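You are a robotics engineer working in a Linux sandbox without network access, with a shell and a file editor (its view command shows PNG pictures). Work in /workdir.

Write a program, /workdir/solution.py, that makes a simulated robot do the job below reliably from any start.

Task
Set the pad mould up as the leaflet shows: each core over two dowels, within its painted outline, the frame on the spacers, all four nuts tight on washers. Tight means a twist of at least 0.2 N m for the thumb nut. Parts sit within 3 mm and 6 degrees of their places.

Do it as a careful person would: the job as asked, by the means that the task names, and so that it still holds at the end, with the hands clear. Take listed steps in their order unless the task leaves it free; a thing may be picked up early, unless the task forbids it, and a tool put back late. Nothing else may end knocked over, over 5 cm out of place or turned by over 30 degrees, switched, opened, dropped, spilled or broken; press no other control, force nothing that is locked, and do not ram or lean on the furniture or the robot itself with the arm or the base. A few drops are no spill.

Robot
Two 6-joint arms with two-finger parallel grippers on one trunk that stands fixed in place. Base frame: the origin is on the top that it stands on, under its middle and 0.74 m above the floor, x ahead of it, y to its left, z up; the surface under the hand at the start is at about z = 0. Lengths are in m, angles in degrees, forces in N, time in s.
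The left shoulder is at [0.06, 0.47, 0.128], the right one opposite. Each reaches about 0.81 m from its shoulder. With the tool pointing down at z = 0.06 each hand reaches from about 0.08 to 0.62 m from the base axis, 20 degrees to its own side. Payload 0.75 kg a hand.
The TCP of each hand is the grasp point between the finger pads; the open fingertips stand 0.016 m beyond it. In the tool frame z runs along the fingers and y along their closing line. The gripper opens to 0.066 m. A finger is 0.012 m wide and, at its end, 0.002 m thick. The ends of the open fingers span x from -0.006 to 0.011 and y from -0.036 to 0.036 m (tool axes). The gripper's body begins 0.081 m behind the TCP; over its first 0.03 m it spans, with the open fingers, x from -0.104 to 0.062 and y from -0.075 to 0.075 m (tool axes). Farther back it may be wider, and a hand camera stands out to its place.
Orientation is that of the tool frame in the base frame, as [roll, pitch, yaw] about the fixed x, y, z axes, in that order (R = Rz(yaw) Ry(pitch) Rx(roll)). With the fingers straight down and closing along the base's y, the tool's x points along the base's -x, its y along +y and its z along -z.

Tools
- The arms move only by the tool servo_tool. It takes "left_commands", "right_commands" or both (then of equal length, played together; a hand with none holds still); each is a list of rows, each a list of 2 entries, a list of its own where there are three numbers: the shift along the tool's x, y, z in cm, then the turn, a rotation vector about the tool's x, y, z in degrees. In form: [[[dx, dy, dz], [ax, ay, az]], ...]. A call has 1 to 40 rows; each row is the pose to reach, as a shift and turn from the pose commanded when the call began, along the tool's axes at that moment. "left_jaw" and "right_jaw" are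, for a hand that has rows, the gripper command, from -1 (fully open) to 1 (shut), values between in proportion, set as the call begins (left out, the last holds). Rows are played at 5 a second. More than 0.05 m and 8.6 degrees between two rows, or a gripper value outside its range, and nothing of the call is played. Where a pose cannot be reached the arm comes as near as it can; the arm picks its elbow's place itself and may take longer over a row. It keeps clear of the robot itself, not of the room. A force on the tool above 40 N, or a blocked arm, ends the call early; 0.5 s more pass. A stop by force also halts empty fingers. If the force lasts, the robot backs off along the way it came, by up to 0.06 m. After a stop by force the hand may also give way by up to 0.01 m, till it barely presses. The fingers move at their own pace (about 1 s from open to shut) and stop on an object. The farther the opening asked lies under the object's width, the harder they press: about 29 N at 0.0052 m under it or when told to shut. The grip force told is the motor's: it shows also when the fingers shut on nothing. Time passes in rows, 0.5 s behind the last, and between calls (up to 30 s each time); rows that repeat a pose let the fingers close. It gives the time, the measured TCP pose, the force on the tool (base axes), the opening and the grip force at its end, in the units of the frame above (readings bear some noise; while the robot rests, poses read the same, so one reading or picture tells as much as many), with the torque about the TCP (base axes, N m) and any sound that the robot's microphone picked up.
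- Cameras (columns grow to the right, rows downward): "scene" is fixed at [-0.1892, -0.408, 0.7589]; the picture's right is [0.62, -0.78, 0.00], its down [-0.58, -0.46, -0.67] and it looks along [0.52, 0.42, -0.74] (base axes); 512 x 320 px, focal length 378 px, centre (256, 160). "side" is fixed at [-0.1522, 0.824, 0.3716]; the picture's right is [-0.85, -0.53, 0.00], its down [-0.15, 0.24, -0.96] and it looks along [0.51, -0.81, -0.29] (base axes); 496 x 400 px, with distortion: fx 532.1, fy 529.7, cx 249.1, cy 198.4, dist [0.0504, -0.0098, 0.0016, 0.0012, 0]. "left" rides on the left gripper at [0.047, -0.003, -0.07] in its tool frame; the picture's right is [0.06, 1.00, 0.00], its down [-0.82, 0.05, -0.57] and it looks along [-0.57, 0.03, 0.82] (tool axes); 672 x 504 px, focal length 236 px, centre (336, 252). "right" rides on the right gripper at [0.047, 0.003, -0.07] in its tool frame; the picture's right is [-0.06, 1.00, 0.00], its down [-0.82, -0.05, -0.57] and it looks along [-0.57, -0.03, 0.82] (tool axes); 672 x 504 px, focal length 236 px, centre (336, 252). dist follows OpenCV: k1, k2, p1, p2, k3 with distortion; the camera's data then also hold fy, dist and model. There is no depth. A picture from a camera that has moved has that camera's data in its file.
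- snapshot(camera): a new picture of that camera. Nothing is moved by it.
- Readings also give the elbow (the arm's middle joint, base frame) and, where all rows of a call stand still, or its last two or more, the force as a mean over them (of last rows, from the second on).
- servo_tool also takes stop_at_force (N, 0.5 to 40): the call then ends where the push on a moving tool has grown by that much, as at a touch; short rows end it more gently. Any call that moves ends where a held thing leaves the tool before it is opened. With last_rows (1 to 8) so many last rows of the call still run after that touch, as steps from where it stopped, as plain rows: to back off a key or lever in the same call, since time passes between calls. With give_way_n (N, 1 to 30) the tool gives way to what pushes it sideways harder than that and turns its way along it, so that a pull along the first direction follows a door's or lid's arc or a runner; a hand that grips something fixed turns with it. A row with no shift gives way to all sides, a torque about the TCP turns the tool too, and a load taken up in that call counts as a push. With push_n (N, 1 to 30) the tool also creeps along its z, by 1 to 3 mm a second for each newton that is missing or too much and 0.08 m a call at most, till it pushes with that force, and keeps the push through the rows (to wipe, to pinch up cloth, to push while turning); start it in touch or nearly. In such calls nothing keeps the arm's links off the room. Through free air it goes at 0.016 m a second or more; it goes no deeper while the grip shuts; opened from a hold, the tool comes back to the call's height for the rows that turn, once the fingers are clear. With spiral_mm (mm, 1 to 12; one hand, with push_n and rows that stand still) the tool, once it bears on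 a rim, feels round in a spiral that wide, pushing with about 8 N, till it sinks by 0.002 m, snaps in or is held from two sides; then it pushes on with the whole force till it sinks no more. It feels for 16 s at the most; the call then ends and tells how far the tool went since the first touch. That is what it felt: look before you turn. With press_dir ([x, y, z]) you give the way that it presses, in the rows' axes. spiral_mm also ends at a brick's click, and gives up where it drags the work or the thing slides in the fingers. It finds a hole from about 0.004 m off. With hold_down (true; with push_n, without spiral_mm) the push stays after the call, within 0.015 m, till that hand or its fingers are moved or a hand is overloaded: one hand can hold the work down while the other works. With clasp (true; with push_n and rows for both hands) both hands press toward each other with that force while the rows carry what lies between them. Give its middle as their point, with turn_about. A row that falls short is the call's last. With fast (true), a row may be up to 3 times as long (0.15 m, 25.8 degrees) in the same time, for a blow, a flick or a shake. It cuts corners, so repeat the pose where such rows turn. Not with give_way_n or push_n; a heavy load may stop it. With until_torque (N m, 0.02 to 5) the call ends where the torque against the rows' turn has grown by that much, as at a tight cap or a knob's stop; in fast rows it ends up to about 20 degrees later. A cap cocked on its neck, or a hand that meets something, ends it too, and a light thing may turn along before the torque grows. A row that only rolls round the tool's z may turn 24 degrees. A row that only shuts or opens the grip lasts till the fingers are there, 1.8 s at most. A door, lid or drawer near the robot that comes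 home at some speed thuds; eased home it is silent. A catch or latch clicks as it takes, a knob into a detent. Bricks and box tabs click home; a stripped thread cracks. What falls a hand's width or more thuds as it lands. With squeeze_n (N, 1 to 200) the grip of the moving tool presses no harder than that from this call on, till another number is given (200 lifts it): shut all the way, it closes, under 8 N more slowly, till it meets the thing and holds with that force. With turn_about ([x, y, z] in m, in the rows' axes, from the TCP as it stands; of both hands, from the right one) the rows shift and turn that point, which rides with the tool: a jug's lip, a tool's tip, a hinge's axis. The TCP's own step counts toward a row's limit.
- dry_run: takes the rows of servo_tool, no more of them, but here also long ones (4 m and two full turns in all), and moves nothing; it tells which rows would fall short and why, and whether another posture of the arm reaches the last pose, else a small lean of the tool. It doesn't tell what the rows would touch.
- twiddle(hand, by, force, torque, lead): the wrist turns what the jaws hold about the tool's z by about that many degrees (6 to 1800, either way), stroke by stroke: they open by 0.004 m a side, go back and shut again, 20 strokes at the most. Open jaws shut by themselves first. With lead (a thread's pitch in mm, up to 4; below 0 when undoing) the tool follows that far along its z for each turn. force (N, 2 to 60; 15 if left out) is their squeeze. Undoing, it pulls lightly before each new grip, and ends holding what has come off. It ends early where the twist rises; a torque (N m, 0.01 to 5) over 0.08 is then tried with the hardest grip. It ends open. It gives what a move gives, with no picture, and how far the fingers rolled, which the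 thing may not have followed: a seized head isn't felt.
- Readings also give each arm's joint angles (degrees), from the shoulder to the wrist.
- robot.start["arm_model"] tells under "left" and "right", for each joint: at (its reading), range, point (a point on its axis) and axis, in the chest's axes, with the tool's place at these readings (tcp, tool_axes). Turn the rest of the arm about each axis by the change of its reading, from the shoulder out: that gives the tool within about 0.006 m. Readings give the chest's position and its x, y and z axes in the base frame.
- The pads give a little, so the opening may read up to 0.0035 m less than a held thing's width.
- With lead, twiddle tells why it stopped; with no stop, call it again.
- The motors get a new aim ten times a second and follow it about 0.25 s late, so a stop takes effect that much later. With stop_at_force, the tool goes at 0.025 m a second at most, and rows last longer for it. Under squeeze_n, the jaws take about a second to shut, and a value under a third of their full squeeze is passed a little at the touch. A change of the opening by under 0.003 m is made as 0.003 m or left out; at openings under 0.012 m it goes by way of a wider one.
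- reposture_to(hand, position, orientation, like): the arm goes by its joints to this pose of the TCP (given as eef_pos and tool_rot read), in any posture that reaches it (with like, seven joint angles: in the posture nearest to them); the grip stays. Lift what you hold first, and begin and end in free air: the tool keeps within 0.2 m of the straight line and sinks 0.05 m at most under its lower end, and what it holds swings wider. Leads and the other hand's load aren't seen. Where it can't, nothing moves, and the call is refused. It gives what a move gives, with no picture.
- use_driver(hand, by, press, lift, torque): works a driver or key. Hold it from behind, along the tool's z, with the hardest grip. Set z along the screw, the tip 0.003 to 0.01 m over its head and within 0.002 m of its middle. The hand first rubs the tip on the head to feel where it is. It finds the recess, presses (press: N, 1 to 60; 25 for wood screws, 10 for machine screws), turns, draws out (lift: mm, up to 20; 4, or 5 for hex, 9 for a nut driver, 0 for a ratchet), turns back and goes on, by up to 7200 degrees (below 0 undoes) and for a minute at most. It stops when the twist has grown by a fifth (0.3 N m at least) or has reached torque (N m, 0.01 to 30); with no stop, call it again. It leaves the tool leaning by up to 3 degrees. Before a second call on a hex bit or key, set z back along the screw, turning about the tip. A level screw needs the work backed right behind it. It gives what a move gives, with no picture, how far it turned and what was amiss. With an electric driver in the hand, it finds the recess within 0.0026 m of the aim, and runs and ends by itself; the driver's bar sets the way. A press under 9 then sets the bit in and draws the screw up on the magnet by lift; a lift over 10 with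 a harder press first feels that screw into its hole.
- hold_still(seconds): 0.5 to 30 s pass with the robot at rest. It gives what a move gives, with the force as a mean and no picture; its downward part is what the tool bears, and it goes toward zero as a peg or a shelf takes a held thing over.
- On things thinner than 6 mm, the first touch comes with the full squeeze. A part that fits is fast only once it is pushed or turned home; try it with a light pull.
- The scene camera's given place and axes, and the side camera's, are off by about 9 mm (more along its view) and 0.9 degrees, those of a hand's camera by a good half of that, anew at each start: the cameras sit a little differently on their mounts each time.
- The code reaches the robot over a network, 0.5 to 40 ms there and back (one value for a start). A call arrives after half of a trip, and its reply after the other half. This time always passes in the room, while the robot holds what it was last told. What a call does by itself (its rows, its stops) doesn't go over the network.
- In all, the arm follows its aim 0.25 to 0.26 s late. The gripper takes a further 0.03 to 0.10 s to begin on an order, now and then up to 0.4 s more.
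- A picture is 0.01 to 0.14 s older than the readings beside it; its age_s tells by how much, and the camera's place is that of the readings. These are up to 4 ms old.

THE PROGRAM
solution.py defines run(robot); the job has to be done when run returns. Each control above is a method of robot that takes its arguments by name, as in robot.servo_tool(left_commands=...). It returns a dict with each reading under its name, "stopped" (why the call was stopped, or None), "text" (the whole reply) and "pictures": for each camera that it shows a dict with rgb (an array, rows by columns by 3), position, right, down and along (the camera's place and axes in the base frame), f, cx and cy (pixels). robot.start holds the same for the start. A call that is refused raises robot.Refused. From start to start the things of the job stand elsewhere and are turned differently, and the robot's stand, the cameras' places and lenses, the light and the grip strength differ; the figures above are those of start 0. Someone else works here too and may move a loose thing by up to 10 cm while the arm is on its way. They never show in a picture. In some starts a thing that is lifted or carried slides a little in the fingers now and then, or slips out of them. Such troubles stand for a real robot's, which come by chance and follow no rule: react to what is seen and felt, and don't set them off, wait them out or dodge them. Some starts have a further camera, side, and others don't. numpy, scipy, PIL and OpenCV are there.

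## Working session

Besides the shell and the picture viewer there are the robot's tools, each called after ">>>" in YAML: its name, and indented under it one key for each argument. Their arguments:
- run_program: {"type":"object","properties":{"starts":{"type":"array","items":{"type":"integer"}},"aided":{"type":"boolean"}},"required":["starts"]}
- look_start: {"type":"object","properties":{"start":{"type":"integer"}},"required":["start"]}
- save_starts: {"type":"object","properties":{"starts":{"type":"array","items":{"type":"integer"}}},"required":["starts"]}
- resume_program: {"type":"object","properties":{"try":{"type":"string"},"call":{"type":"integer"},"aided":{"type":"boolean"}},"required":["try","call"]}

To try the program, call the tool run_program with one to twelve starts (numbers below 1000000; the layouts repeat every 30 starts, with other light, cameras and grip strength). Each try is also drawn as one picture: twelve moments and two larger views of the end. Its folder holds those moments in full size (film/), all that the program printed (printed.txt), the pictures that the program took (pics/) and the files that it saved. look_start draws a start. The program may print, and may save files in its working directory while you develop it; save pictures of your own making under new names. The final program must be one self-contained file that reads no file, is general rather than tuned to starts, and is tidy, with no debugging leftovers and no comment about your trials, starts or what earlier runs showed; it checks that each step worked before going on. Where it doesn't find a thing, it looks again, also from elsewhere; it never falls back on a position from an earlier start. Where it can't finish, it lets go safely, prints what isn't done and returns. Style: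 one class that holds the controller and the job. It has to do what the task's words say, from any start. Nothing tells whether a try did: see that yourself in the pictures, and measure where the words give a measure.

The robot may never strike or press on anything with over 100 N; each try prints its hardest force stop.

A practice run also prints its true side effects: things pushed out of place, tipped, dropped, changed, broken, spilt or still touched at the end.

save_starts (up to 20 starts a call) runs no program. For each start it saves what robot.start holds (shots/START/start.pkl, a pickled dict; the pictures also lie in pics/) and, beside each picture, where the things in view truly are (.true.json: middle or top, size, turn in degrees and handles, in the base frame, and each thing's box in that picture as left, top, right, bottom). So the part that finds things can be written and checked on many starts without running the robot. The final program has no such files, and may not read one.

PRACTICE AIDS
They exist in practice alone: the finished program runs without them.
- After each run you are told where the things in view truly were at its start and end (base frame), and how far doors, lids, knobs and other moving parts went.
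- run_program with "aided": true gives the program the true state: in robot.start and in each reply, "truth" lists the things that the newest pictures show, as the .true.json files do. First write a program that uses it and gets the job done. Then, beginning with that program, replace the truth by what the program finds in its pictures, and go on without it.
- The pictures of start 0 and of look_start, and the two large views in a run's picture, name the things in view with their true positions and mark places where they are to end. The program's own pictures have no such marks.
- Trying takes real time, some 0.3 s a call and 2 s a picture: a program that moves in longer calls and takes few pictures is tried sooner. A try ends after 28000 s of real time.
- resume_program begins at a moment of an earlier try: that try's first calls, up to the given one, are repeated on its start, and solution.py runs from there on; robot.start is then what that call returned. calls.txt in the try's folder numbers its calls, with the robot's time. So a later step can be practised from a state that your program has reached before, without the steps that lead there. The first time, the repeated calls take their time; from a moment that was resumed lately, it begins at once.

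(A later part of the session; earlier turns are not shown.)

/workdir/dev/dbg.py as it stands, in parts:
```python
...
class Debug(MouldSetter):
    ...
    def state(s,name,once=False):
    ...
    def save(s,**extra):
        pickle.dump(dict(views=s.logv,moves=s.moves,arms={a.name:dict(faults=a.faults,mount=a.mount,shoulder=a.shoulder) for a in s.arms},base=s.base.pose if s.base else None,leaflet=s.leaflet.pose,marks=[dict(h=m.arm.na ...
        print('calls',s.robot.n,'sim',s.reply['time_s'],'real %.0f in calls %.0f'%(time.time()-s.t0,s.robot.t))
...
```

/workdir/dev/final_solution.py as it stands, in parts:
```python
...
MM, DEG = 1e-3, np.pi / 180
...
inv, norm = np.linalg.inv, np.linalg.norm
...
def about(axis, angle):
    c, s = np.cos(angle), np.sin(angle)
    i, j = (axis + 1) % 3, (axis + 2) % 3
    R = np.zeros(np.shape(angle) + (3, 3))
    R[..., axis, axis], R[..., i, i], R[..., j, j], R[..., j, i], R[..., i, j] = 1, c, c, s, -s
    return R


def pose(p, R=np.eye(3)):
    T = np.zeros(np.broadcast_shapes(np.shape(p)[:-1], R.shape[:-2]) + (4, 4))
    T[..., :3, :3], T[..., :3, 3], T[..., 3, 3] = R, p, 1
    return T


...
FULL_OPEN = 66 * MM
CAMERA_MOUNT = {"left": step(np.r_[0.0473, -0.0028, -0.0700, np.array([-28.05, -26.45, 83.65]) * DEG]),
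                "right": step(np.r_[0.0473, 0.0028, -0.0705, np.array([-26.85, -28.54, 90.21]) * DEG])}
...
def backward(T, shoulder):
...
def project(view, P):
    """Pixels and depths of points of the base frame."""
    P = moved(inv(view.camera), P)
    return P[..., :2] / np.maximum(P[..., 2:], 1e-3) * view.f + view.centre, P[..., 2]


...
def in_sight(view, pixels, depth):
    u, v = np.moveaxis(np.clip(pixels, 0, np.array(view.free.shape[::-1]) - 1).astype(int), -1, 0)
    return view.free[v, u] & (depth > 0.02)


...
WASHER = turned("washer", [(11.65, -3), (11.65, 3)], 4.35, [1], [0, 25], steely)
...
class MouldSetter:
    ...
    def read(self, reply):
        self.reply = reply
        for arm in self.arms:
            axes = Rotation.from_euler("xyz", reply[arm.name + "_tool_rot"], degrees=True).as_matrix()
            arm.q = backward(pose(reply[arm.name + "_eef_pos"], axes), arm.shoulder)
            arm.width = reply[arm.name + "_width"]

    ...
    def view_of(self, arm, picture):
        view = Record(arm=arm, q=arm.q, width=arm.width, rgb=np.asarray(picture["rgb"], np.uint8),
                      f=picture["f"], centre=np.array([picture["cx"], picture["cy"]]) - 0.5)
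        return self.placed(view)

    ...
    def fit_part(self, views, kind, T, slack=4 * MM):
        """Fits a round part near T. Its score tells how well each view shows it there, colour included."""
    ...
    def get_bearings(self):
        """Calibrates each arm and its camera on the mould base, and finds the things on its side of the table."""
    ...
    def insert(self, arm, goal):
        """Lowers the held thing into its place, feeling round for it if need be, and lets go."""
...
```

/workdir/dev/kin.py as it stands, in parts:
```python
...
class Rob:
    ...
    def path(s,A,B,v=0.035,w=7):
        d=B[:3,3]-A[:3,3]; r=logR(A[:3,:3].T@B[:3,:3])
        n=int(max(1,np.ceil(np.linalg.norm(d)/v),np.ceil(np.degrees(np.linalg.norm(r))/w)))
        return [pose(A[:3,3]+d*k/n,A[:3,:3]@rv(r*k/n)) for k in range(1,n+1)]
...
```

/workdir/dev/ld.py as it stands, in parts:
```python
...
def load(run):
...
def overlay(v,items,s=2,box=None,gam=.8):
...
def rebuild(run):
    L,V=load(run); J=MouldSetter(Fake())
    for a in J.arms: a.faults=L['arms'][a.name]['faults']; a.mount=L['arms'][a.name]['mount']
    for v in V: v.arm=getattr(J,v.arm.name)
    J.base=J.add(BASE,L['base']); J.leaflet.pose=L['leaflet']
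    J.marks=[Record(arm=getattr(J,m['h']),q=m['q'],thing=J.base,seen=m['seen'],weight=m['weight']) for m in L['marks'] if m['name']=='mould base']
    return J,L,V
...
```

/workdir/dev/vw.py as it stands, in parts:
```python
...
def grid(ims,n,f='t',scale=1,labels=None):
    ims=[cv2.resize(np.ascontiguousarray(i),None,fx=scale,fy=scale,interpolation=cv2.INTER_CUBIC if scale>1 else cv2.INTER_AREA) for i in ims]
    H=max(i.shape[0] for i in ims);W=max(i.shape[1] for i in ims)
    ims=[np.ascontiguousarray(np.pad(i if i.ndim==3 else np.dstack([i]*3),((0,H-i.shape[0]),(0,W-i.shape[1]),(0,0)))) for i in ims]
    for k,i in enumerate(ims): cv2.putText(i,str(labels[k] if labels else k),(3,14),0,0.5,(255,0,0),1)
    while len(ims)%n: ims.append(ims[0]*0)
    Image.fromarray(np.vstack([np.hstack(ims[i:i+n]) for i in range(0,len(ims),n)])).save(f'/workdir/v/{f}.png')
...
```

```bash
cd /workdir && cat dev/dbg.py dev/full.py dev/miss.py dev/mk.sh dev/ed.py; ls; ls -d */040_start191 2>/dev/null; ls */040_start191 | head -20
```

```text
"""debug wrapper: logs calls and views"""
import pickle, time, sys
from job import *
np.set_printoptions(precision=2,suppress=True,linewidth=170)
class Spy:
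    def __init__(s,robot): s._r=robot; s.start=robot.start; s.Refused=robot.Refused; s.n=0; s.t=0; s.truth=None; s.press=None
    def __getattr__(s,name):
        f=getattr(s._r,name)
        def g(**kw):
            t=time.time(); r=f(**kw); s.t+=time.time()-t; s.n+=1; s.truth=r.get('truth',s.truth)
            for l in r.get('text','').split('\n'):
                if 'hardest press' in l and l!=s.press: s.press=l; print(s.n,l)
                if 'sound' in l or 'heard' in l or 'out of reach' in l: print(s.n,l[-90:])
            if r.get('stopped') and 'torque grew' not in r['stopped']: print(s.n,name,'STOPPED',r['stopped'][:75])
            return r
        return g
class Debug(MouldSetter):
    def __init__(s,robot):
        s.out=open('notes.txt','w'); s.logv=[]; s.moves=[]; s.tag=''; s.t0=time.time(); super().__init__(Spy(robot))
    def look(s,arm):
        v=super().look(arm); s.logv.append(dict(h=arm.name,q=v.q,width=v.width,camera=v.camera,tag=s.tag,n=s.robot.n,truth=s.robot.truth,png=None)); v.index=len(s.logv)-1; return v
    def follow(s,arm,path,rest=0):
        b=arm.q; super().follow(arm,path,rest)
        s.moves.append(dict(h=arm.name,begin=b,want=path[-1],got=arm.q,aim=backward(arm.aim,arm.shoulder),lag=arm.lag.copy(),n=len(path),tag=s.tag,miss=s.tool(arm)[:3,3]-s.tool(arm,path[-1])[:3,3]))
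    def note(s,*a):
        s.out.write(' '.join(['%d'%s.robot.n]+[str(np.round(x,1)).replace('  ',' ') if isinstance(x,(np.ndarray,float)) else str(x) for x in a])+'\n'); s.out.flush()
    def shown(s,view,items):
        s.logv[view.index].setdefault('items',[]).extend([(T,E((inv(T)@view.camera)[:3,3])[:,:3] if callable(E) else E[:,:3]) for T,E in items])
    def state(s,name,once=False):
        import os
        if once and os.path.exists(name): return
        keep={k:v for k,v in s.__dict__.items() if k not in('robot','logv','moves','out','reply')}; keep['tight']=set(); keep['filled']={i:s.filled[g] for i,g in enumerate(PLACES) if g in s.filled}
        import io
        kinds={id(k):k.name for k in (BASE,FRAME,RACK,BOARD,LEAFLET,*CORES,DOWEL,SPACER,WASHER,NUT)}
        class P(pickle.Pickler):
            def persistent_id(_,o): return kinds.get(id(o))
        P(open(name,'wb')).dump(keep); s.note('STATE',name)
    def restore(s,name):
        kinds={k.name:k for k in (BASE,FRAME,RACK,BOARD,LEAFLET,*CORES,DOWEL,SPACER,WASHER,NUT)}
        class U(pickle.Unpickler):
            def persistent_load(_,n): return kinds[n]
        s.astray=[]; s.tight=set(); s.filled={}; s.mould_lost=False; s.__dict__.update(U(open(name,'rb')).load()); s.t0=time.time(); s.filled={PLACES[i]:t for i,t in s.filled.items()}
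    def save(s,**extra):
        pickle.dump(dict(views=s.logv,moves=s.moves,arms={a.name:dict(faults=a.faults,mount=a.mount,shoulder=a.shoulder) for a in s.arms},base=s.base.pose if s.base else None,leaflet=s.leaflet.pose,marks=[dict(h=m.arm.name,q=m.q,name=m.thing.kind.name,seen=m.seen,weight=m.weight) for m in s.marks],truth=s.robot.start.get('truth'),**extra),open('log.pkl','wb'))
        print('calls',s.robot.n,'sim',s.reply['time_s'],'real %.0f in calls %.0f'%(time.time()-s.t0,s.robot.t))
def resumed(robot,path):
    J=Debug.__new__(Debug); J.out=open('notes.txt','w'); J.logv=[]; J.moves=[]; J.missed=[]; J.restore(path); J.robot=Spy(robot); J.tag=''
    for a in J.arms:
        if a.lag.shape[1]==2: a.lag=np.c_[a.lag[:,0],JOINT_PLAY,np.full(6,-2.7*DEG)]; a.lag_spread=np.tile(np.diag([0.5, 0.05, 0.5]) ** 2, (6, 1, 1))
    J.read(J.robot.hold_still(seconds=0.5)); return J
import sys; sys.path.insert(0,'/workdir/dev')
from dbg import *
def run(robot):
    J=Debug(robot)
    try: J.work()
    finally: J.save()
import sys; sys.path.insert(0,'/workdir/dev')
from dbg import *
class Peek(Debug):
    def grip(s,arm,width,**k):
        if width==0: v=s.look(arm); s.shown(v,[(s.target.pose,DOWEL.close_edges)]); s.note('  pre',(moved(s.tool(arm),PINCH)-s.target.pose[:3,3])/MM, s.reply[arm.name+'_wrist_force'])
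        super().grip(arm,width,**k)
        if width==0: v=s.look(arm); s.shown(v,[(s.target.pose,DOWEL.close_edges)]); s.note('  post',(moved(s.tool(arm),PINCH)-s.target.pose[:3,3])/MM)
def run(robot):
    L=pickle.load(open('/workdir/runs/035_start169/log.pkl','rb'))
    r=robot.hold_still(seconds=0.5)
    robot.start={**pickle.load(open('/workdir/shots/0/start.pkl','rb')),**r}
    J=Debug(robot)
    for a in J.arms: a.faults,a.mount,a.shoulder=(L['arms'][a.name][k] for k in('faults','mount','shoulder'))
    J.read(r)
    J.base=J.add(BASE,L['base']); J.leaflet.pose=L['leaflet']
    for a in J.arms: J.anchor(a)
    for g in PLACES[:3]: t=J.add(DOWEL,J.base.pose@g.pose); t.placed=True
    try:
        x,y=J.base.pose[:2,3]
        J.look_for(DOWEL,[(x,y-.04,.12)],.17)
        for k in range(4):
            arm,thing,grasp,rest=J.plan(J.known(DOWEL),PLACES[3]); arm.fumbled=True; T=thing.pose
            J.note('PICK',arm.name,thing.pose[:3,3]/MM,np.arccos(-grasp[2,2])/DEG,rest)
            try:
                J.pick(arm,thing,grasp)
                if k<3: J.set_down(arm,T)
                else: J.install(PLACES[3])
            except Trouble as e: J.note('TROUBLE',e); J.free_hands(); J.take_stock(DOWEL)
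    finally: J.save()
cd /workdir/src; cat [a-z]_*.py > ../dev/job.py
def edit(p,*pairs):
    p='/workdir/src/'+p; s=open(p).read()
    for a,b in pairs:
        assert a in s,(p,a); s=s.replace(a,b)
    open(p,'w').write(s)
def between(p,a,b,new):
    p='/workdir/src/'+p; s=open(p).read(); i=s.index(a); j=s.index(b,i) if b else len(s)
    open(p,'w').write(s[:i]+new+s[j:])
dev
lst.py
pics
runs
shots
solution.py
src
start0
v
runs/040_start191
calls.txt
film
film.png
pics
printed.txt
solution.py
```

```bash
cd /workdir && cat src/d_job.py
```

```text
# ---------------------------------------------------------------------------------- the job

HOVER = 0.04  # height over a hold from which the hand comes down
RELAY_COST = 3.5  # of setting a thing down on the way, against that of an awkward pose
TWIST = 0.3  # N m at which a nut's last twist stops
LEAST_MATCH = 0.3  # of a shape's edges, for a thing to count as seen
# The offsets at which a part is offered to its place, one after the other.
SEARCH = [r * MM * np.array([np.cos(a * DEG), np.sin(a * DEG), 0])
          for r, angles in ((0, (0, 0)), (1.3, (0, 180, 60, 240, 120, 300)),
                            (2.5, (0, 180, 45, 225, 135, 315, 90, 270))) for a in angles]


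class MouldSetter:
    """Drives both arms and does the job."""

    def __init__(self, robot):
        self.robot, self.reply, self.stop = robot, None, None
        self.left, self.right = self.arms = [self.new_arm(name) for name in ("left", "right")]
        self.read(robot.start)
        for arm in self.arms:
            arm.aim = forward(arm.q, arm.shoulder)
        self.marks, self.things, self.missed, self.astray, self.filled = [], [], [], [], {}
        self.base, self.mould_lost, self.tight = None, False, set()
        self.leaflet = Record(kind=LEAFLET, pose=self.leaning_leaflet(0.45, 0.1))
        self.fixtures = [solid((4000, 4000, 1000), (0, 0, -1000), flat=True), solid((120, 120, 600), (-10, 0, 0), True)]
        self.fixtures += [solid((width, width, height), (*arm.shoulder[:2] / MM, 0), True)
                          for arm in self.arms for width, height in ((225, 25), (200, 170))]

    def new_arm(self, name):
        start = self.robot.start
        return Record(name=name, side=1 if name == "left" else -1,
                      shoulder=np.add(start["arm_model"][name]["point"][1], start["chest position"]),
                      mount=CAMERA_MOUNT[name], faults=np.zeros(len(FAULT_SPREAD)),
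                      load=None, held=None, match=0, fumbled=False,
                      lag=np.c_[np.zeros(6), JOINT_PLAY, np.full(6, -2.7 * DEG)],
                      lag_spread=np.tile(np.diag([0.5, 0.1, 0.5]) ** 2, (6, 1, 1)))

    # ------------------------------------------------------------------------------ moving

    def read(self, reply):
        self.reply = reply
        for arm in self.arms:
            axes = Rotation.from_euler("xyz", reply[arm.name + "_tool_rot"], degrees=True).as_matrix()
            arm.q = backward(pose(reply[arm.name + "_eef_pos"], axes), arm.shoulder)
            arm.width = reply[arm.name + "_width"]

    def tool(self, arm, q=None):
        return true_tool(arm.q if q is None else q, arm.shoulder, arm.faults)

    def joints(self, arm, T):
        return joints_for(T, arm.shoulder, arm.faults)

    def send(self, arm, aims, **options):
        """Plays commanded tool poses, one a row. Tells whether all of them ran."""
        for first in range(0, len(aims), 40):
            part = aims[first:first + 40]
            rows = (twist(inv(arm.aim) @ part).reshape(-1, 2, 3) * [[100], [1 / DEG]]).tolist()
            try:
                self.read(self.robot.servo_tool(**{arm.name + "_commands": rows}, **options))
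            except self.robot.Refused as refusal:
                raise Trouble(f"a move was refused: {refusal}") from None
            arm.aim = part[-1]
            if self.reply["stopped"] or "out of reach" in self.reply["text"]:
                self.stop = self.reply["stopped"] or "out of reach"
                self.anchor(arm)
                return False
        return True

    def anchor(self, arm):
        """Makes the commanded pose known again, after a call that has changed it by itself."""
        arm.aim = forward(arm.q + (arm.lag * lag_terms(arm.q, 0)).sum(-1), arm.shoulder)
        with suppress(self.robot.Refused):
            self.read(self.robot.reposture_to(
                hand=arm.name, position=arm.aim[:3, 3].tolist(), like=self.reply[arm.name + "_joint angles"],
                orientation=Rotation.from_matrix(arm.aim[:3, :3]).as_euler("xyz", degrees=True).tolist()))

    def drive(self, arm, path, press=0.0, rest=0, **options):
        """Follows a path of joint angles, leading each joint by its sag and by its friction's play.

        press is a downward force that is built up along the way.
        """
        begin = arm.q
        steps = np.diff(path, axis=0, prepend=[begin])
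        sense = np.clip(steps / (np.abs(steps).max(1, keepdims=True) + 1e-9)
                        * np.abs(path[-1] - begin).max() / (0.08 * DEG), -1, 1)
        aims = path + (arm.lag * lag_terms(path, sense)).sum(-1)
        if press:
            rise = (self.tool(arm, path[-1] + 1e-4 * np.eye(6))[:, 2, 3] - self.tool(arm, path[-1])[2, 3]) / 1e-4
            aims -= np.linspace(0, press, len(path) + 1)[1:, None] * rise / JOINT_STIFFNESS
        aims = forward(np.vstack([aims] + [aims[-1]] * rest), arm.shoulder)
        return self.send(arm, aims, **options)

    def learn_lag(self, arm, begin, sense):
        """Updates each joint's sag and play from where a free move has left it."""
        travelled = (arm.q - begin) / DEG
        lag, terms = backward(arm.aim, arm.shoulder) - arm.q, lag_terms(arm.q, sense)
        for j, (h, spread) in enumerate(zip(terms, arm.lag_spread)):
            spread += np.diag([min(0.03 + 0.015 * norm(travelled), 0.5), 0.01, 0]) ** 2
            if abs(travelled[j]) > 0.15 and sense[j]:
                noise = min(0.1 + 0.01 * abs(travelled[j]), 0.25) * max(50 * DEG / arm.q[2], 1) ** 2
                gain = spread @ h / (h @ spread @ h + noise ** 2)
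                arm.lag[j] += gain * np.clip(lag[j] - h @ arm.lag[j], -1.5 * DEG, 1.5 * DEG)
                spread -= np.outer(gain, h @ spread)
            else:
                slack, play = lag[j] - h[::2] @ arm.lag[j, ::2], abs(arm.lag[j, 1] * lag_terms(arm.q, 1)[j, 1])
                arm.lag[j, 0] += slack - np.clip(slack, -play, play)

    def follow(self, arm, path, rest=0):
        """A move through free air."""
        begin = arm.q
        if not self.drive(arm, path, rest=rest):
            raise Trouble(f"the {arm.name} arm stopped: {self.stop}")
        self.learn_lag(arm, begin, np.sign(path[-1] - (path[-2] if len(path) > 1 else begin)))

    def paced(self, arm, path, speed):
        """Points along a path of joint angles, one a row, that start and end gently."""
        T = forward(path, arm.shoulder)
        hops = twist(inv(T[:-1]) @ T[1:])
        rows = np.maximum(norm(hops[:, :3], axis=1) / (0.2 * speed),
                          norm(hops[:, 3:], axis=1) / (min(speed, 0.16) * 45 * DEG))
        rows = np.r_[0, np.cumsum(rows + 1e-9)]
        n = int(np.ceil(rows[-1] + min(rows[-1], 2)))
        beat = np.minimum(np.minimum(np.arange(n) + 1, n - np.arange(n)), 2) - 0.5
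        beat = np.minimum(beat, 1) * np.where(np.arange(n) == n - 1, 0.6, 1)
        at = np.cumsum(beat) / beat.sum() * rows[-1]
        return np.stack([np.interp(at, rows, joint) for joint in path.T], 1)

    def straight(self, arm, goal):
        """Joint angles along the straight line from the tool to a pose."""
        T = self.tool(arm)
        return self.joints(arm, T @ step(np.linspace(0, 1, 12)[:, None] * twist(inv(T) @ goal)))

    def glide(self, arm, goal, speed=0.08, rest=0):
        self.follow(arm, self.paced(arm, self.straight(arm, goal), speed), rest)

    def settle(self, arm, goal, tolerance=0.6 * MM, point=(0, 0, 0), tries=5, height=1.5 * MM):
        """Nudges the arm till a point of the tool is level with its place at the goal. Gives the miss."""
        for k in range(tries + 1):
            miss = moved(self.tool(arm), point) - moved(goal, point)
            if k == tries or (norm(miss[:2]) < tolerance and abs(miss[2]) < height):
                return miss
            self.glide(arm, goal, 0.02, rest=1)

    def grip(self, arm, width, **options):
        jaw = {arm.name + "_jaw": float(np.clip(1 - 2 * width / FULL_OPEN, -1, 1))}
        self.send(arm, arm.aim[None], **jaw, **options)

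    def known(self, kind, placed=False):
        return [thing for thing in self.things if thing.kind is kind and thing.placed == placed]

    def obstacles(self, ignore=()):
        """The solids of everything known that isn't in a hand."""
        skipped = [*ignore, self.left.load, self.right.load]
        return self.fixtures + [Record(pose=thing.pose @ part.pose, half=part.half, round=part.round, flat=part.flat)
                                for thing in [self.leaflet, *self.things] if thing not in skipped
                                for part in thing.kind.solids]

    def spheres(self, arm):
        """The hand and its load, as spheres in the tool's axes."""
        spheres = hand_spheres(arm.width)
        if arm.load:
            load = arm.load.kind.spheres
            spheres = np.vstack([spheres, np.c_[moved(arm.held, load[:, :3]), load[:, 3]]])
        return spheres

    def clearance(self, T, spheres, blocks):
        """The least gap between spheres that ride with the tool, at each pose T, and the blocks."""
        centres = moved(T, spheres[:, :3])
        low, high = centres.min((0, 1)) - 0.08, centres.max((0, 1)) + 0.08
        gap = np.full(len(T), 0.04)
        for block in blocks:
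            extent = np.abs(block.pose[:3, :3]) @ block.half
            if (block.pose[:3, 3] + extent > low).all() and (block.pose[:3, 3] - extent < high).all():
                gap = np.minimum(gap, (distance_to(block, centres) - spheres[:, 3]).min(1))
        return gap

    def travel(self, arm, goal, speed=0.16, width=None):
        """Goes to a pose by the lowest arch that keeps the hand and its load clear of everything."""
        if width is not None and abs(arm.width - width) > 2 * MM:
            self.grip(arm, width)
        end, spheres, blocks = self.joints(arm, goal), self.spheres(arm), self.obstacles()
        s, options = np.linspace(0, 1, 41), []
        for height in (0, 0.03, 0.06, 0.1, 0.15):
            ramp = 0.25 if height else 0
            across = np.clip((s - 0.6 * ramp) / (1 - 1.2 * ramp), 0, 1)
            path = arm.q + across[:, None] * (end - arm.q)
            arch = height * np.minimum(np.minimum(s, 1 - s) / 0.25, 1)
            T = forward(path, arm.shoulder)
            span = norm(T[:, :3, 3] - HAND * T[:, :3, 2] - arm.shoulder, axis=1)
            tip = arch / span * np.clip((span - 0.3) / 0.2, 0, 1)
            rest = arch / FOREARM * np.clip((0.5 - span) / 0.2, 0, 1)
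            path[1:-1] = limited(path + np.c_[0 * s, -tip, -rest, 0 * s, tip + rest, 0 * s])[1:-1]
            gap = self.clearance(self.tool(arm, path), spheres, blocks)
            wanted = np.minimum(np.minimum(gap[0] - 2 * MM + 0.05 * s, gap[-1] - 2 * MM + 0.05 * (1 - s)), 0.022)
            options.append(((gap - wanted).min(), path))
            if options[-1][0] >= 0:
                break
        self.follow(arm, self.paced(arm, max(options, key=lambda option: option[0])[1], speed), rest=1)

    def park(self, arm):
        self.travel(arm, pose([0.37, arm.side * 0.41, 0.16], pointing(0, 0)))

    # ------------------------------------------------------------------------------ looking

    def view_of(self, arm, picture):
        view = Record(arm=arm, q=arm.q, width=arm.width, rgb=np.asarray(picture["rgb"], np.uint8),
                      f=picture["f"], centre=np.array([picture["cx"], picture["cy"]]) - 0.5)
        return self.placed(view)

    def placed(self, view):
        view.camera = self.tool(view.arm, view.q) @ view.arm.mount
        view.free = unhidden(view, view.arm.mount, view.width)
        return view

    def look(self, arm):
        return self.view_of(arm, self.robot.snapshot(camera=arm.name)["pictures"][arm.name])

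    def facing(self, arm, point, distance, axes):
        """Tool poses with these axes that show the point in the free part of the picture."""
        ray = arm.mount[:3, :3] @ unit(np.array([0, -0.58, 1]))
        return pose(point - axes @ (arm.mount[:3, 3] + distance * ray), axes)

    def find_mount(self, arm, views):
        """Finds where the camera sits on the hand, from the outline of the open fingers."""
        nominal = CAMERA_MOUNT[arm.name]
        edges = finger_edges(FULL_OPEN)
        edges[:, :3], edges[:, 3:6] = moved(inv(nominal), edges[:, :3]), edges[:, 3:6] @ nominal[:3, :3]
        rgb = np.mean([view.rgb for view in views], 0).astype(np.uint8)
        view = Record(rgb=rgb, f=views[0].f, centre=views[0].centre, camera=np.eye(4),
                      free=np.pad(np.ones(np.array(rgb.shape[:2]) - 8, bool), 4))
        shade = cv2.GaussianBlur(np.minimum(LINEAR[rgb].mean(2) ** (1 / GAMMA), 0.3), (0, 0), 2)
        shifts, few = np.mgrid[-16:17, -16:17, -16:17].reshape(3, -1).T[::2] * MM, edges[::3]
        along = unit(project(view, few[:, :3] + 1e-4 * few[:, 3:6])[0] - project(view, few[:, :3])[0])
        normals = along[:, ::-1] * [-1, 1]
        pixels = project(view, few[:, :3] + shifts[:, None])[0]
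        score = (sample(shade, pixels + 3 * normals) - sample(shade, pixels - 3 * normals)).sum(1)
        fits = []
        for _ in range(4):
            shift = shifts[np.argmax(score)]
            score[norm(shifts - shift, axis=1) < 4 * MM] = -np.inf
            fits.append(fit([view], lambda eye: edges, pose(shift), [5 * MM] * 3 + [0.5 * DEG] * 3, (6, 4, 3, 2, 2)))
        arm.mount = nominal @ inv(max(fits, key=lambda found: found.score).pose)

    def mark(self, view, thing, found):
        """Notes a sighting of a level thing, for the arms' calibration."""
        spread = (inv(found.information + np.diag([1e2] * 3 + [1] * 3)) * 0.3
                  + np.diag([0.4 * MM] * 3 + [0.1 * DEG] * 3) ** 2)
        self.marks.append(Record(arm=view.arm, q=view.q, thing=thing, seen=inv(view.camera) @ found.pose,
                                 weight=inv(np.linalg.cholesky(spread))))

    def calibrate(self):
        """Fits the faults of both arms' readings, and the places of the things sighted, to the sightings."""
        things = list(dict.fromkeys(mark.thing for mark in self.marks))
        n, sets = len(FAULT_SPREAD), []
        for k, arm in enumerate(self.arms):
            marks = [mark for mark in self.marks if mark.arm is arm]
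            if marks:
                sets.append((k, arm, np.array([m.q for m in marks]), np.array([arm.mount @ m.seen for m in marks]),
                             np.array([m.weight for m in marks]), [things.index(m.thing) for m in marks]))

        def places(x):
            x = x[2 * n:].reshape(-1, 3) * 0.01
            return pose(np.c_[x[:, :2], [thing.pose[2, 3] for thing in things]], about(2, x[:, 2] * 10))

        def misfit(x):
            T, misses = places(x), [x[:2 * n], (x - start)[2 * n:] * 0.05]
            for k, arm, q, seen, weight, index in sets:
                tool = true_tool(q, arm.shoulder, x[k * n:k * n + n] * FAULT_SPREAD)
                miss = (weight @ twist(inv(tool @ seen) @ T[index])[..., None])[..., 0]
                misses.append((miss / (1 + (miss ** 2).sum(1, keepdims=True) / 50) ** 0.4).ravel())
            return np.concatenate(misses)

        start = np.concatenate([arm.faults / FAULT_SPREAD for arm in self.arms]
                               + [[*thing.pose[:2, 3] / 0.01, heading(thing.pose) * 10] for thing in things])
        x = least_squares(misfit, start, method="lm", ftol=1e-4).x
        for k, arm in enumerate(self.arms):
            arm.faults = x[k * n:k * n + n] * FAULT_SPREAD
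        for thing, T in zip(things, places(x)):
            thing.pose = T
```

```bash
cd /workdir && cat runs/040_start191/printed.txt | head -20; sed -n '560,760p' runs/040_start191/calls.txt | grep -n -i "snapshot\|jaw" | cut -c1-110 | head -50; cat > solution.py <<'E'
import sys; sys.path.insert(0,'/workdir/dev')
from dbg import *
def run(robot):
    J=Debug(robot)
    try:
        J.get_bearings(); J.state('s0.pkl')
    finally: J.save()
E
sh dev/mk.sh
```

```text
Trying again: the right arm stopped: stopped in row 5 (right hand): the held thing left the tool; the commanded pose is now the measured one.
Trying again: the washer isn't between the fingers.
Giving up: no washer can be found. Not done: 1 x washer, 4 x thumb nut.
2:561 852.6 s snapshot
4:563 855.3 s snapshot
6:565 857.5 s snapshot
8:567 859.4 s snapshot
10:569 861.3 s snapshot
12:571 864.2 s snapshot
14:573 866.5 s snapshot
16:575 872.8 s snapshot
18:577 875.6 s snapshot
32:591 897.4 s snapshot
34:593 899.2 s snapshot
36:595 901.1 s snapshot
38:597 902.9 s snapshot
40:599 904.8 s snapshot
42:601 906.6 s snapshot
44:603 908.5 s snapshot
46:605 910.4 s snapshot
48:607 912.2 s snapshot
50:609 917.6 s snapshot
57:616 925.1 s snapshot
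60:619 930.3 s snapshot
70:629 943.5 s snapshot
72:631 950.0 s snapshot
78:637 956.8 s snapshot
81:640 962.1 s snapshot
95:654 979.2 s snapshot
98:657 985.0 s snapshot
100:659 987.0 s snapshot
102:661 989.0 s snapshot
104:663 991.0 s snapshot
106:665 994.7 s snapshot
108:667 997.7 s snapshot
110:669 1000.0 s snapshot
112:671 1002.2 s snapshot
114:673 1004.3 s snapshot
116:675 1006.3 s snapshot
118:677 1009.1 s snapshot
120:679 1011.7 s snapshot
122:681 1014.4 s snapshot
124:683 1016.5 s snapshot
126:685 1018.7 s snapshot
128:687 1025.6 s snapshot
131:690 1040.5 s snapshot
133:692 1042.5 s snapshot
135:694 1044.5 s snapshot
137:696 1046.5 s snapshot
139:698 1048.8 s snapshot
141:700 1050.8 s snapshot
143:702 1052.8 s snapshot
145:704 1055.0 s snapshot
```

>>> run_program:
  starts: [191]

```text
start 191: the program ran to its end; ended at 207 s after 112 calls; force stops 0; side effects: none; picture: runs/041_start191/film.png
truly, at the start (base frame, m): mould base middle [0.29, 0.106, 0.029], turned -93.0 degrees; left pad core middle [0.262, 0.292, 0.026], turned -94.0 degrees; right pad core middle [0.262, 0.49, 0.026], turned 135.0 degrees; clamp frame middle [0.415, 0.407, 0.032], turned -89.0 degrees; dowel pin middle [0.473, -0.288, 0.022], turned 140.0 degrees; spacer sleeve middle [0.311, -0.049, 0.006], turned -175.0 degrees; thick washer middle [0.323, -0.099, 0.018], turned 90.0 degrees; dowel pin middle [0.355, -0.251, 0.022], turned -165.0 degrees; spacer sleeve middle [0.394, -0.298, 0.01], turned 132.0 degrees; thick washer middle [0.323, -0.153, 0.018], turned 90.0 degrees; dowel pin middle [0.418, -0.147, 0.022], turned 134.0 degrees; spacer sleeve middle [0.421, -0.181, 0.014], turned -32.0 degrees; thick washer middle [0.323, -0.207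, 0.018], turned 90.0 degrees; dowel pin middle [0.463, -0.172, 0.022], turned -115.0 degrees; spacer sleeve middle [0.46, -0.13, 0.014], turned -51.0 degrees; thick washer middle [0.323, -0.261, 0.018], turned 90.0 degrees
truly, at the end (base frame, m): mould base middle [0.29, 0.106, 0.029], turned -93.0 degrees; left pad core middle [0.262, 0.292, 0.026], turned -94.0 degrees; right pad core middle [0.262, 0.49, 0.026], turned 135.0 degrees; clamp frame middle [0.415, 0.407, 0.032], turned -89.0 degrees; dowel pin middle [0.473, -0.288, 0.022], turned 140.0 degrees; spacer sleeve middle [0.311, -0.049, 0.006], turned -175.0 degrees; thick washer middle [0.323, -0.099, 0.018], turned 90.0 degrees; dowel pin middle [0.355, -0.251, 0.022], turned -165.0 degrees; spacer sleeve middle [0.394, -0.298, 0.01], turned 132.0 degrees; thick washer middle [0.323, -0.153, 0.018], turned 90.0 degrees; dowel pin middle [0.418, -0.147, 0.022], turned 134.0 degrees; spacer sleeve middle [0.421, -0.181, 0.014], turned -32.0 degrees; thick washer middle [0.323, -0.207, 0.018], turned 90.0 degrees; dowel pin middle [0.463, -0.172, 0.022], turned -115.0 degrees; spacer sleeve middle [0.46, -0.13, 0.014], turned -51.0 degrees; thick washer middle [0.323, -0.261, 0.018], turned 90.0 degrees
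calls 112 sim 207.2 real 148 in calls 95
```

```bash
cd /workdir && cp dev/final_040.py solution.py && ls runs/040_start191/pics | sed -n '300,420p' | grep png | tr '\n' ' '; sed -n '520,560p' runs/040_start191/calls.txt | cut -c1-150 | tr '\n' ';'; cat dev/ld.py dev/q24.py
```

```text
605_right.png 607_right.png 609_right.png 612_right.png 614_right.png 616_right.png 618_right.png 620_right.png 622_right.png 624_right.png 638_right.png 640_right.png 642_right.png 645_right.png 647_right.png 649_right.png 651_right.png 653_right.png 655_right.png 657_right.png 664_right.png 667_right.png 677_right.png 679_right.png 686_right.png 689_right.png 703_right.png 706_right.png 708_right.png 710_right.png 712_right.png 714_right.png 716_right.png 718_right.png 721_right.png 723_right.png 725_right.png 727_right.png 729_right.png 731_right.png 733_right.png 735_right.png 737_right.png 740_right.png 742_right.png 744_right.png 746_right.png 748_right.png 750_right.png 752_right.png 755_right.png 757_right.png 759_right.png 761_right.png 763_right.png 765_right.png 767_right.png 769_right.png 771_right.png 773_right.png 775_right.png 520 799.3 s servo_tool;521 803.9 s servo_tool;522 803.9 s snapshot;523 805.5 s servo_tool;524 806.8 s servo_tool;525 808.1 s servo_tool;526 809.1 s servo_tool;527 810.4 s servo_tool;528 811.4 s servo_tool;529 812.3 s servo_tool;530 813.2 s servo_tool;531 814.8 s servo_tool;532 816.5 s servo_tool;533 817.5 s servo_tool;534 819.4 s servo_tool;535 820.5 s servo_tool;536 820.5 s snapshot;537 824.8 s servo_tool;538 826.1 s servo_tool;539 828.9 s servo_tool;540 828.9 s snapshot;541 830.1 s servo_tool;542 831.9 s servo_tool;543 833.2 s servo_tool;544 834.1 s servo_tool;545 835.1 s servo_tool;546 836.0 s servo_tool;547 837.0 s servo_tool;548 837.9 s servo_tool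;549 839.4 s servo_tool;550 840.4 s servo_tool;551 840.4 s snapshot;552 842.4 s servo_tool;553 844.4 s servo_tool;554 845.1 s reposture_to;555 846.7 s servo_tool;556 848.9 s servo_tool;557 848.9 s snapshot;558 850.8 s servo_tool;559 850.8 s snapshot;560 852.6 s servo_tool;from dbg import *; from vw import grid, plot
def load(run):
    L=pickle.load(open(f'/workdir/runs/{run}/log.pkl','rb')); V=[]
    arms={h:Record(name=h,**a) for h,a in L['arms'].items()}
    import glob
    P=sorted((p for p in glob.glob(f'/workdir/runs/{run}/pics/*.png') if '/000_' not in p),key=lambda p:int(p.split('/')[-1].split('_')[0]))[-len(L['views']):]
    for i,e in enumerate(L['views']):
        a=arms[e['h']]; rgb=cv2.imdecode(e['png'],1) if e['png'] is not None else cv2.imread(P[i])[...,::-1].copy()
        v=Record(arm=a,q=e['q'],width=e['width'],rgb=rgb,f=236.2,centre=np.array([335.5,251.5]),tag=e['tag'],truth=e['truth'],index=i,n=e['n'])
        v.camera=true_tool(v.q,a.shoulder,a.faults)@a.mount; v.free=unhidden(v,a.mount,v.width); V.append(v)
    return L,V
def rect(v,T,xr,yr,res,z=0,gam=.7,lines=.01):
    x,y=np.meshgrid(np.arange(*xr,res),np.arange(yr[1],yr[0],-res)); p,d=project(v,moved(T,np.dstack([x,y,0*x+z])))
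    im=cv2.remap(v.rgb,p.astype('f4'),None,cv2.INTER_CUBIC); im=(255*(im/255)**gam).astype(np.uint8)
    if lines:
      for a in np.arange(np.ceil(xr[0]/lines)*lines,xr[1],lines):
        for b in np.arange(np.ceil(yr[0]/lines)*lines,yr[1],lines):
            cv2.circle(im,(int(round((a-xr[0])/res)),int(round((yr[1]-b)/res))),1 if abs(a)>1e-6 and abs(b)>1e-6 else 2,(255,0,0),-1)
    return im
def overlay(v,items,s=2,box=None,gam=.8):
    im=cv2.resize((255*(v.rgb/255)**gam).astype(np.uint8),None,fx=s,fy=s,interpolation=cv2.INTER_CUBIC)
    for k,(T,E) in enumerate(items):
        if callable(E): E=E((inv(T)@v.camera)[:3,3])
        p,d=project(v,moved(T,E[:,:3]))
        for u in p[(d>.01)&(np.abs(p).max(1)<2000)]: cv2.circle(im,tuple(np.round((u+.5)*s-.5).astype(int)),1 if s>2 else 0,[(255,0,0),(0,255,255),(255,255,0),(255,0,255)][k%4],-1)
    if box is not None:
        c,r=box; c=np.round(project(v,np.array(c))[0]*s).astype(int); im=cv2.getRectSubPix(im,(2*r*s,2*r*s),tuple(map(float,c)))
    return im
class Fake:
    def __init__(s): s.start=pickle.load(open('/workdir/shots/0/start.pkl','rb'))
def rebuild(run):
    L,V=load(run); J=MouldSetter(Fake())
    for a in J.arms: a.faults=L['arms'][a.name]['faults']; a.mount=L['arms'][a.name]['mount']
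    for v in V: v.arm=getattr(J,v.arm.name)
    J.base=J.add(BASE,L['base']); J.leaflet.pose=L['leaflet']
    J.marks=[Record(arm=getattr(J,m['h']),q=m['q'],thing=J.base,seen=m['seen'],weight=m['weight']) for m in L['marks'] if m['name']=='mould base']
    return J,L,V
def mosaic(V,region,z=.012,res=.001,things=()):
    x,y=np.meshgrid(np.arange(region[1],region[0],-res),np.arange(region[3],region[2],-res),indexing='ij'); X=np.dstack([x,y,0*x+z]); acc=0;w=1e-30
    for v in V:
        p,d=project(v,X); r=X-v.camera[:3,3]; k=(in_sight(v,p,d)*(np.maximum(-unit(r)[...,2],0)/norm(r,axis=2)*.2)**12)[...,None]
        acc=acc+k*sample(v.rgb,p); w=w+k
    M=(acc/w).astype(np.uint8)
    for t in things:
        c=(int((region[3]-t.pose[1,3])/res),int((region[1]-t.pose[0,3])/res)); cv2.putText(M,t.kind.name[0],(c[0]+8,c[1]-8),0,.5,(255,0,0)); cv2.circle(M,c,1,(255,0,0),-1)
    return M
from ld import *
def show(run,ns,k=-1,s=3,r=42,both=True,n=6,which=None):
    L,V=load(run); ims=[];lab=[]
    for v,e in zip(V,L['views']):
        if v.n in ns and 'items' in e:
            kk=k[ns.index(v.n)] if isinstance(k,list) else k
            T,P=e['items'][kk]
            for it in ([],[e['items'][kk]])[:1+both]:
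                ims.append(overlay(v,it,s,(T[:3,3],r))); lab.append('n%d'%(v.n))
    grid(ims,n,'t',labels=lab)
if __name__=='__main__':
    show('031_start101',[149,152,154,167,169,171,249,251,253,343,345,287],[1,1,1,-1,-1,-1,-1,-1,-1,-1,-1,-1],3,36)
```

```bash
cd /workdir/dev && cat > r1.py <<'E'
from ld import *
import glob,json,re
run='040_start191'
P=sorted((p for p in glob.glob(f'/workdir/runs/{run}/pics/*.png') if '/000_' not in p),key=lambda p:int(p.split('/')[-1].split('_')[0]))
calls=[int(l.split()[0]) for l in open(f'/workdir/runs/{run}/calls.txt') if 'snapshot' in l]
print(len(P),len(calls))
L=pickle.load(open('/workdir/runs/041_start191/log.pkl','rb'))
A=L['arms']['right']
print(open(P[-1][:-4]+'.json').read()[:600])
pickle.dump(dict(zip(calls,P)),open('pics191.pkl','wb'))
ims=[];lab=[]
for c,p in zip(calls,P):
    if c in (551,557,616,619,629,631):
        ims.append(cv2.imread(p)[...,::-1][40:400,100:580].copy()); lab.append(str(c))
grid(ims,3,'t',labels=lab)
E
python3 r1.py
```

```text
308 308
{"position": [0.5654, 0.5853, 0.1921], "right": [0.4329, 0.8967, 0.0918], "down": [0.7919, -0.427, 0.4366], "along": [0.4307, -0.1163, -0.895], "f": 236.2, "cx": 336.0, "cy": 252.0, "age_s": 0.03}
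```

View /workdir/v/t.png

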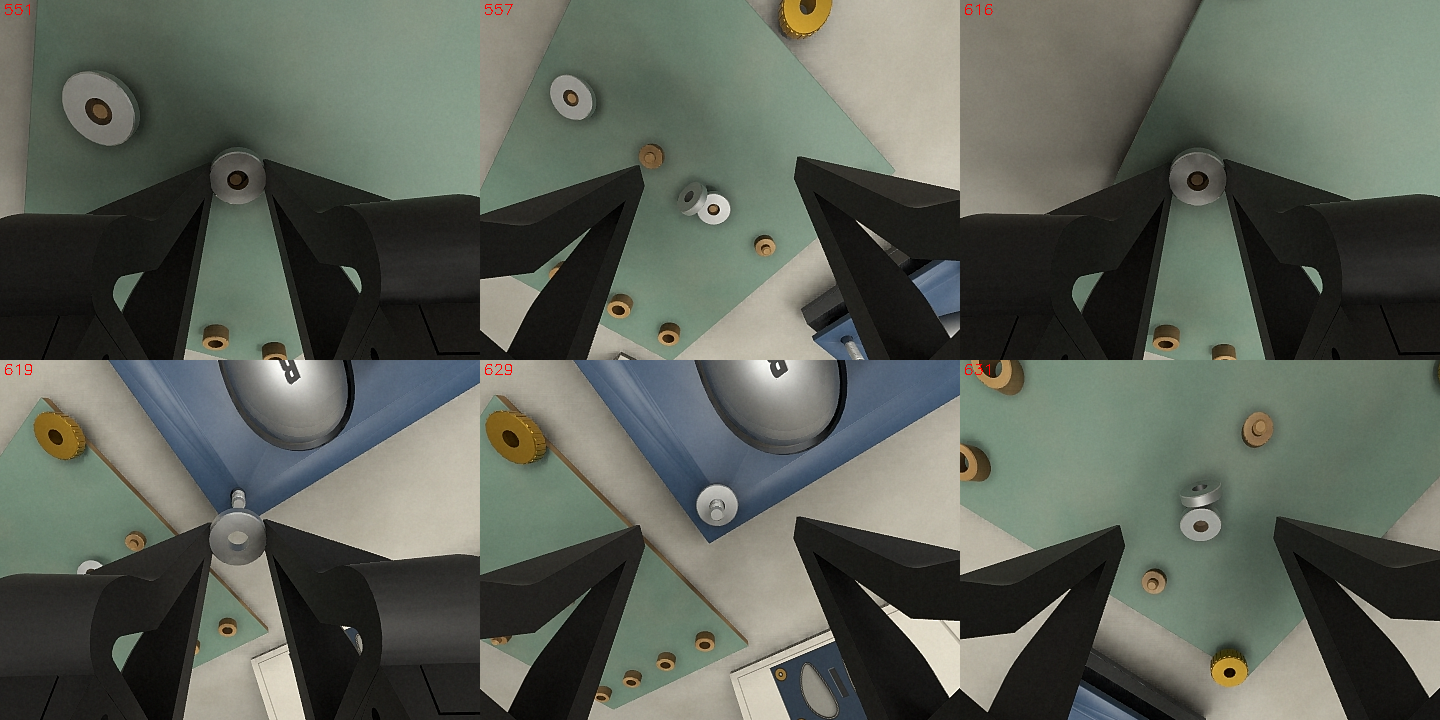

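```bash
cd /workdir/dev && cat > r2.py <<'E'
from ld import *
import glob,json,re
P=pickle.load(open('pics191.pkl','rb'))
def setup():
    J,L,V=rebuild('041_start191')
    R=pickle.load(open('/workdir/runs/041_start191/log.pkl','rb'))
    for a in J.arms: a.shoulder=R['arms'][a.name]['shoulder']
    return J
def view(J,c):
    p=P[c]; j=json.load(open(p[:-4]+'.json')); a=J.left if 'left' in p else J.right
    C=pose(j['position'],Rotation.from_matrix(np.array([j['right'],j['down'],j['along']]).T).as_matrix())
    a.q=backward(C@inv(CAMERA_MOUNT[a.name]),a.shoulder); a.width=FULL_OPEN
    v=J.view_of(a,dict(rgb=cv2.imread(p)[...,::-1].copy(),f=j['f'],cx=j['cx'],cy=j['cy'])); v.n=c; return v
if __name__=='__main__':
    J=setup(); w=np.array([.329,-.163,.019])
    for lo,hi in ((557,610),(657,760)):
        V=[view(J,c) for c in P if lo<=c<=hi]
        V=[v for v in V if in_sight(v,*project(v,w[None]))[0]]
        V=sorted(V,key=lambda v:norm(v.camera[:3,3]-w))[:8]
        print([v.n for v in V])
        fits=[J.fit_part(V,WASHER,pose(w+[dx,dy,0],about(2,y*DEG)@about(1,l*DEG))) for l in (40,55,70,85,90) for y in range(0,360,30) for dx in (-.004,0,.004) for dy in (-.004,0,.004)]
        fits.sort(key=lambda f:-f.score)
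        for f in fits[:4]: print('%.2f'%f.score,f.pose[:3,3]/MM,np.arccos(abs(f.pose[2,2]))/DEG,np.arctan2(f.pose[1,2],f.pose[0,2])/DEG)
        if lo==557: ims=[]
        ims+=[overlay(v,[(fits[0].pose,WASHER.edges)],4,(w,28)) for v in V[:6]]
    grid(ims,6,'t')
E
python3 r2.py
```

```text
[575, 577, 599, 559, 557, 593, 567, 601]
0.42 [ 333.3  -162.99   19.72] 65.02437510078481 -95.65696520523095
0.42 [ 333.3  -162.98   19.68] 64.92643124211212 -95.65411304960249
0.23 [ 333.22 -162.74   19.  ] 89.99999999854394 64.37293899545294
0.23 [ 333.37 -163.     17.39] 88.55403220740106 87.4607634907145
[738, 746, 722, 712, 748, 669, 667, 714]
0.36 [ 333.84 -158.72   19.  ] 89.99999999820541 -41.240712346948335
0.36 [ 333.84 -158.73   19.  ] 89.99999999821873 138.88386009162954
0.33 [ 333.62 -158.84   19.  ] 89.99999999854869 137.4200539295452
0.28 [ 333.1  -159.35   19.  ] 89.99999999937262 -43.8462506878017
```

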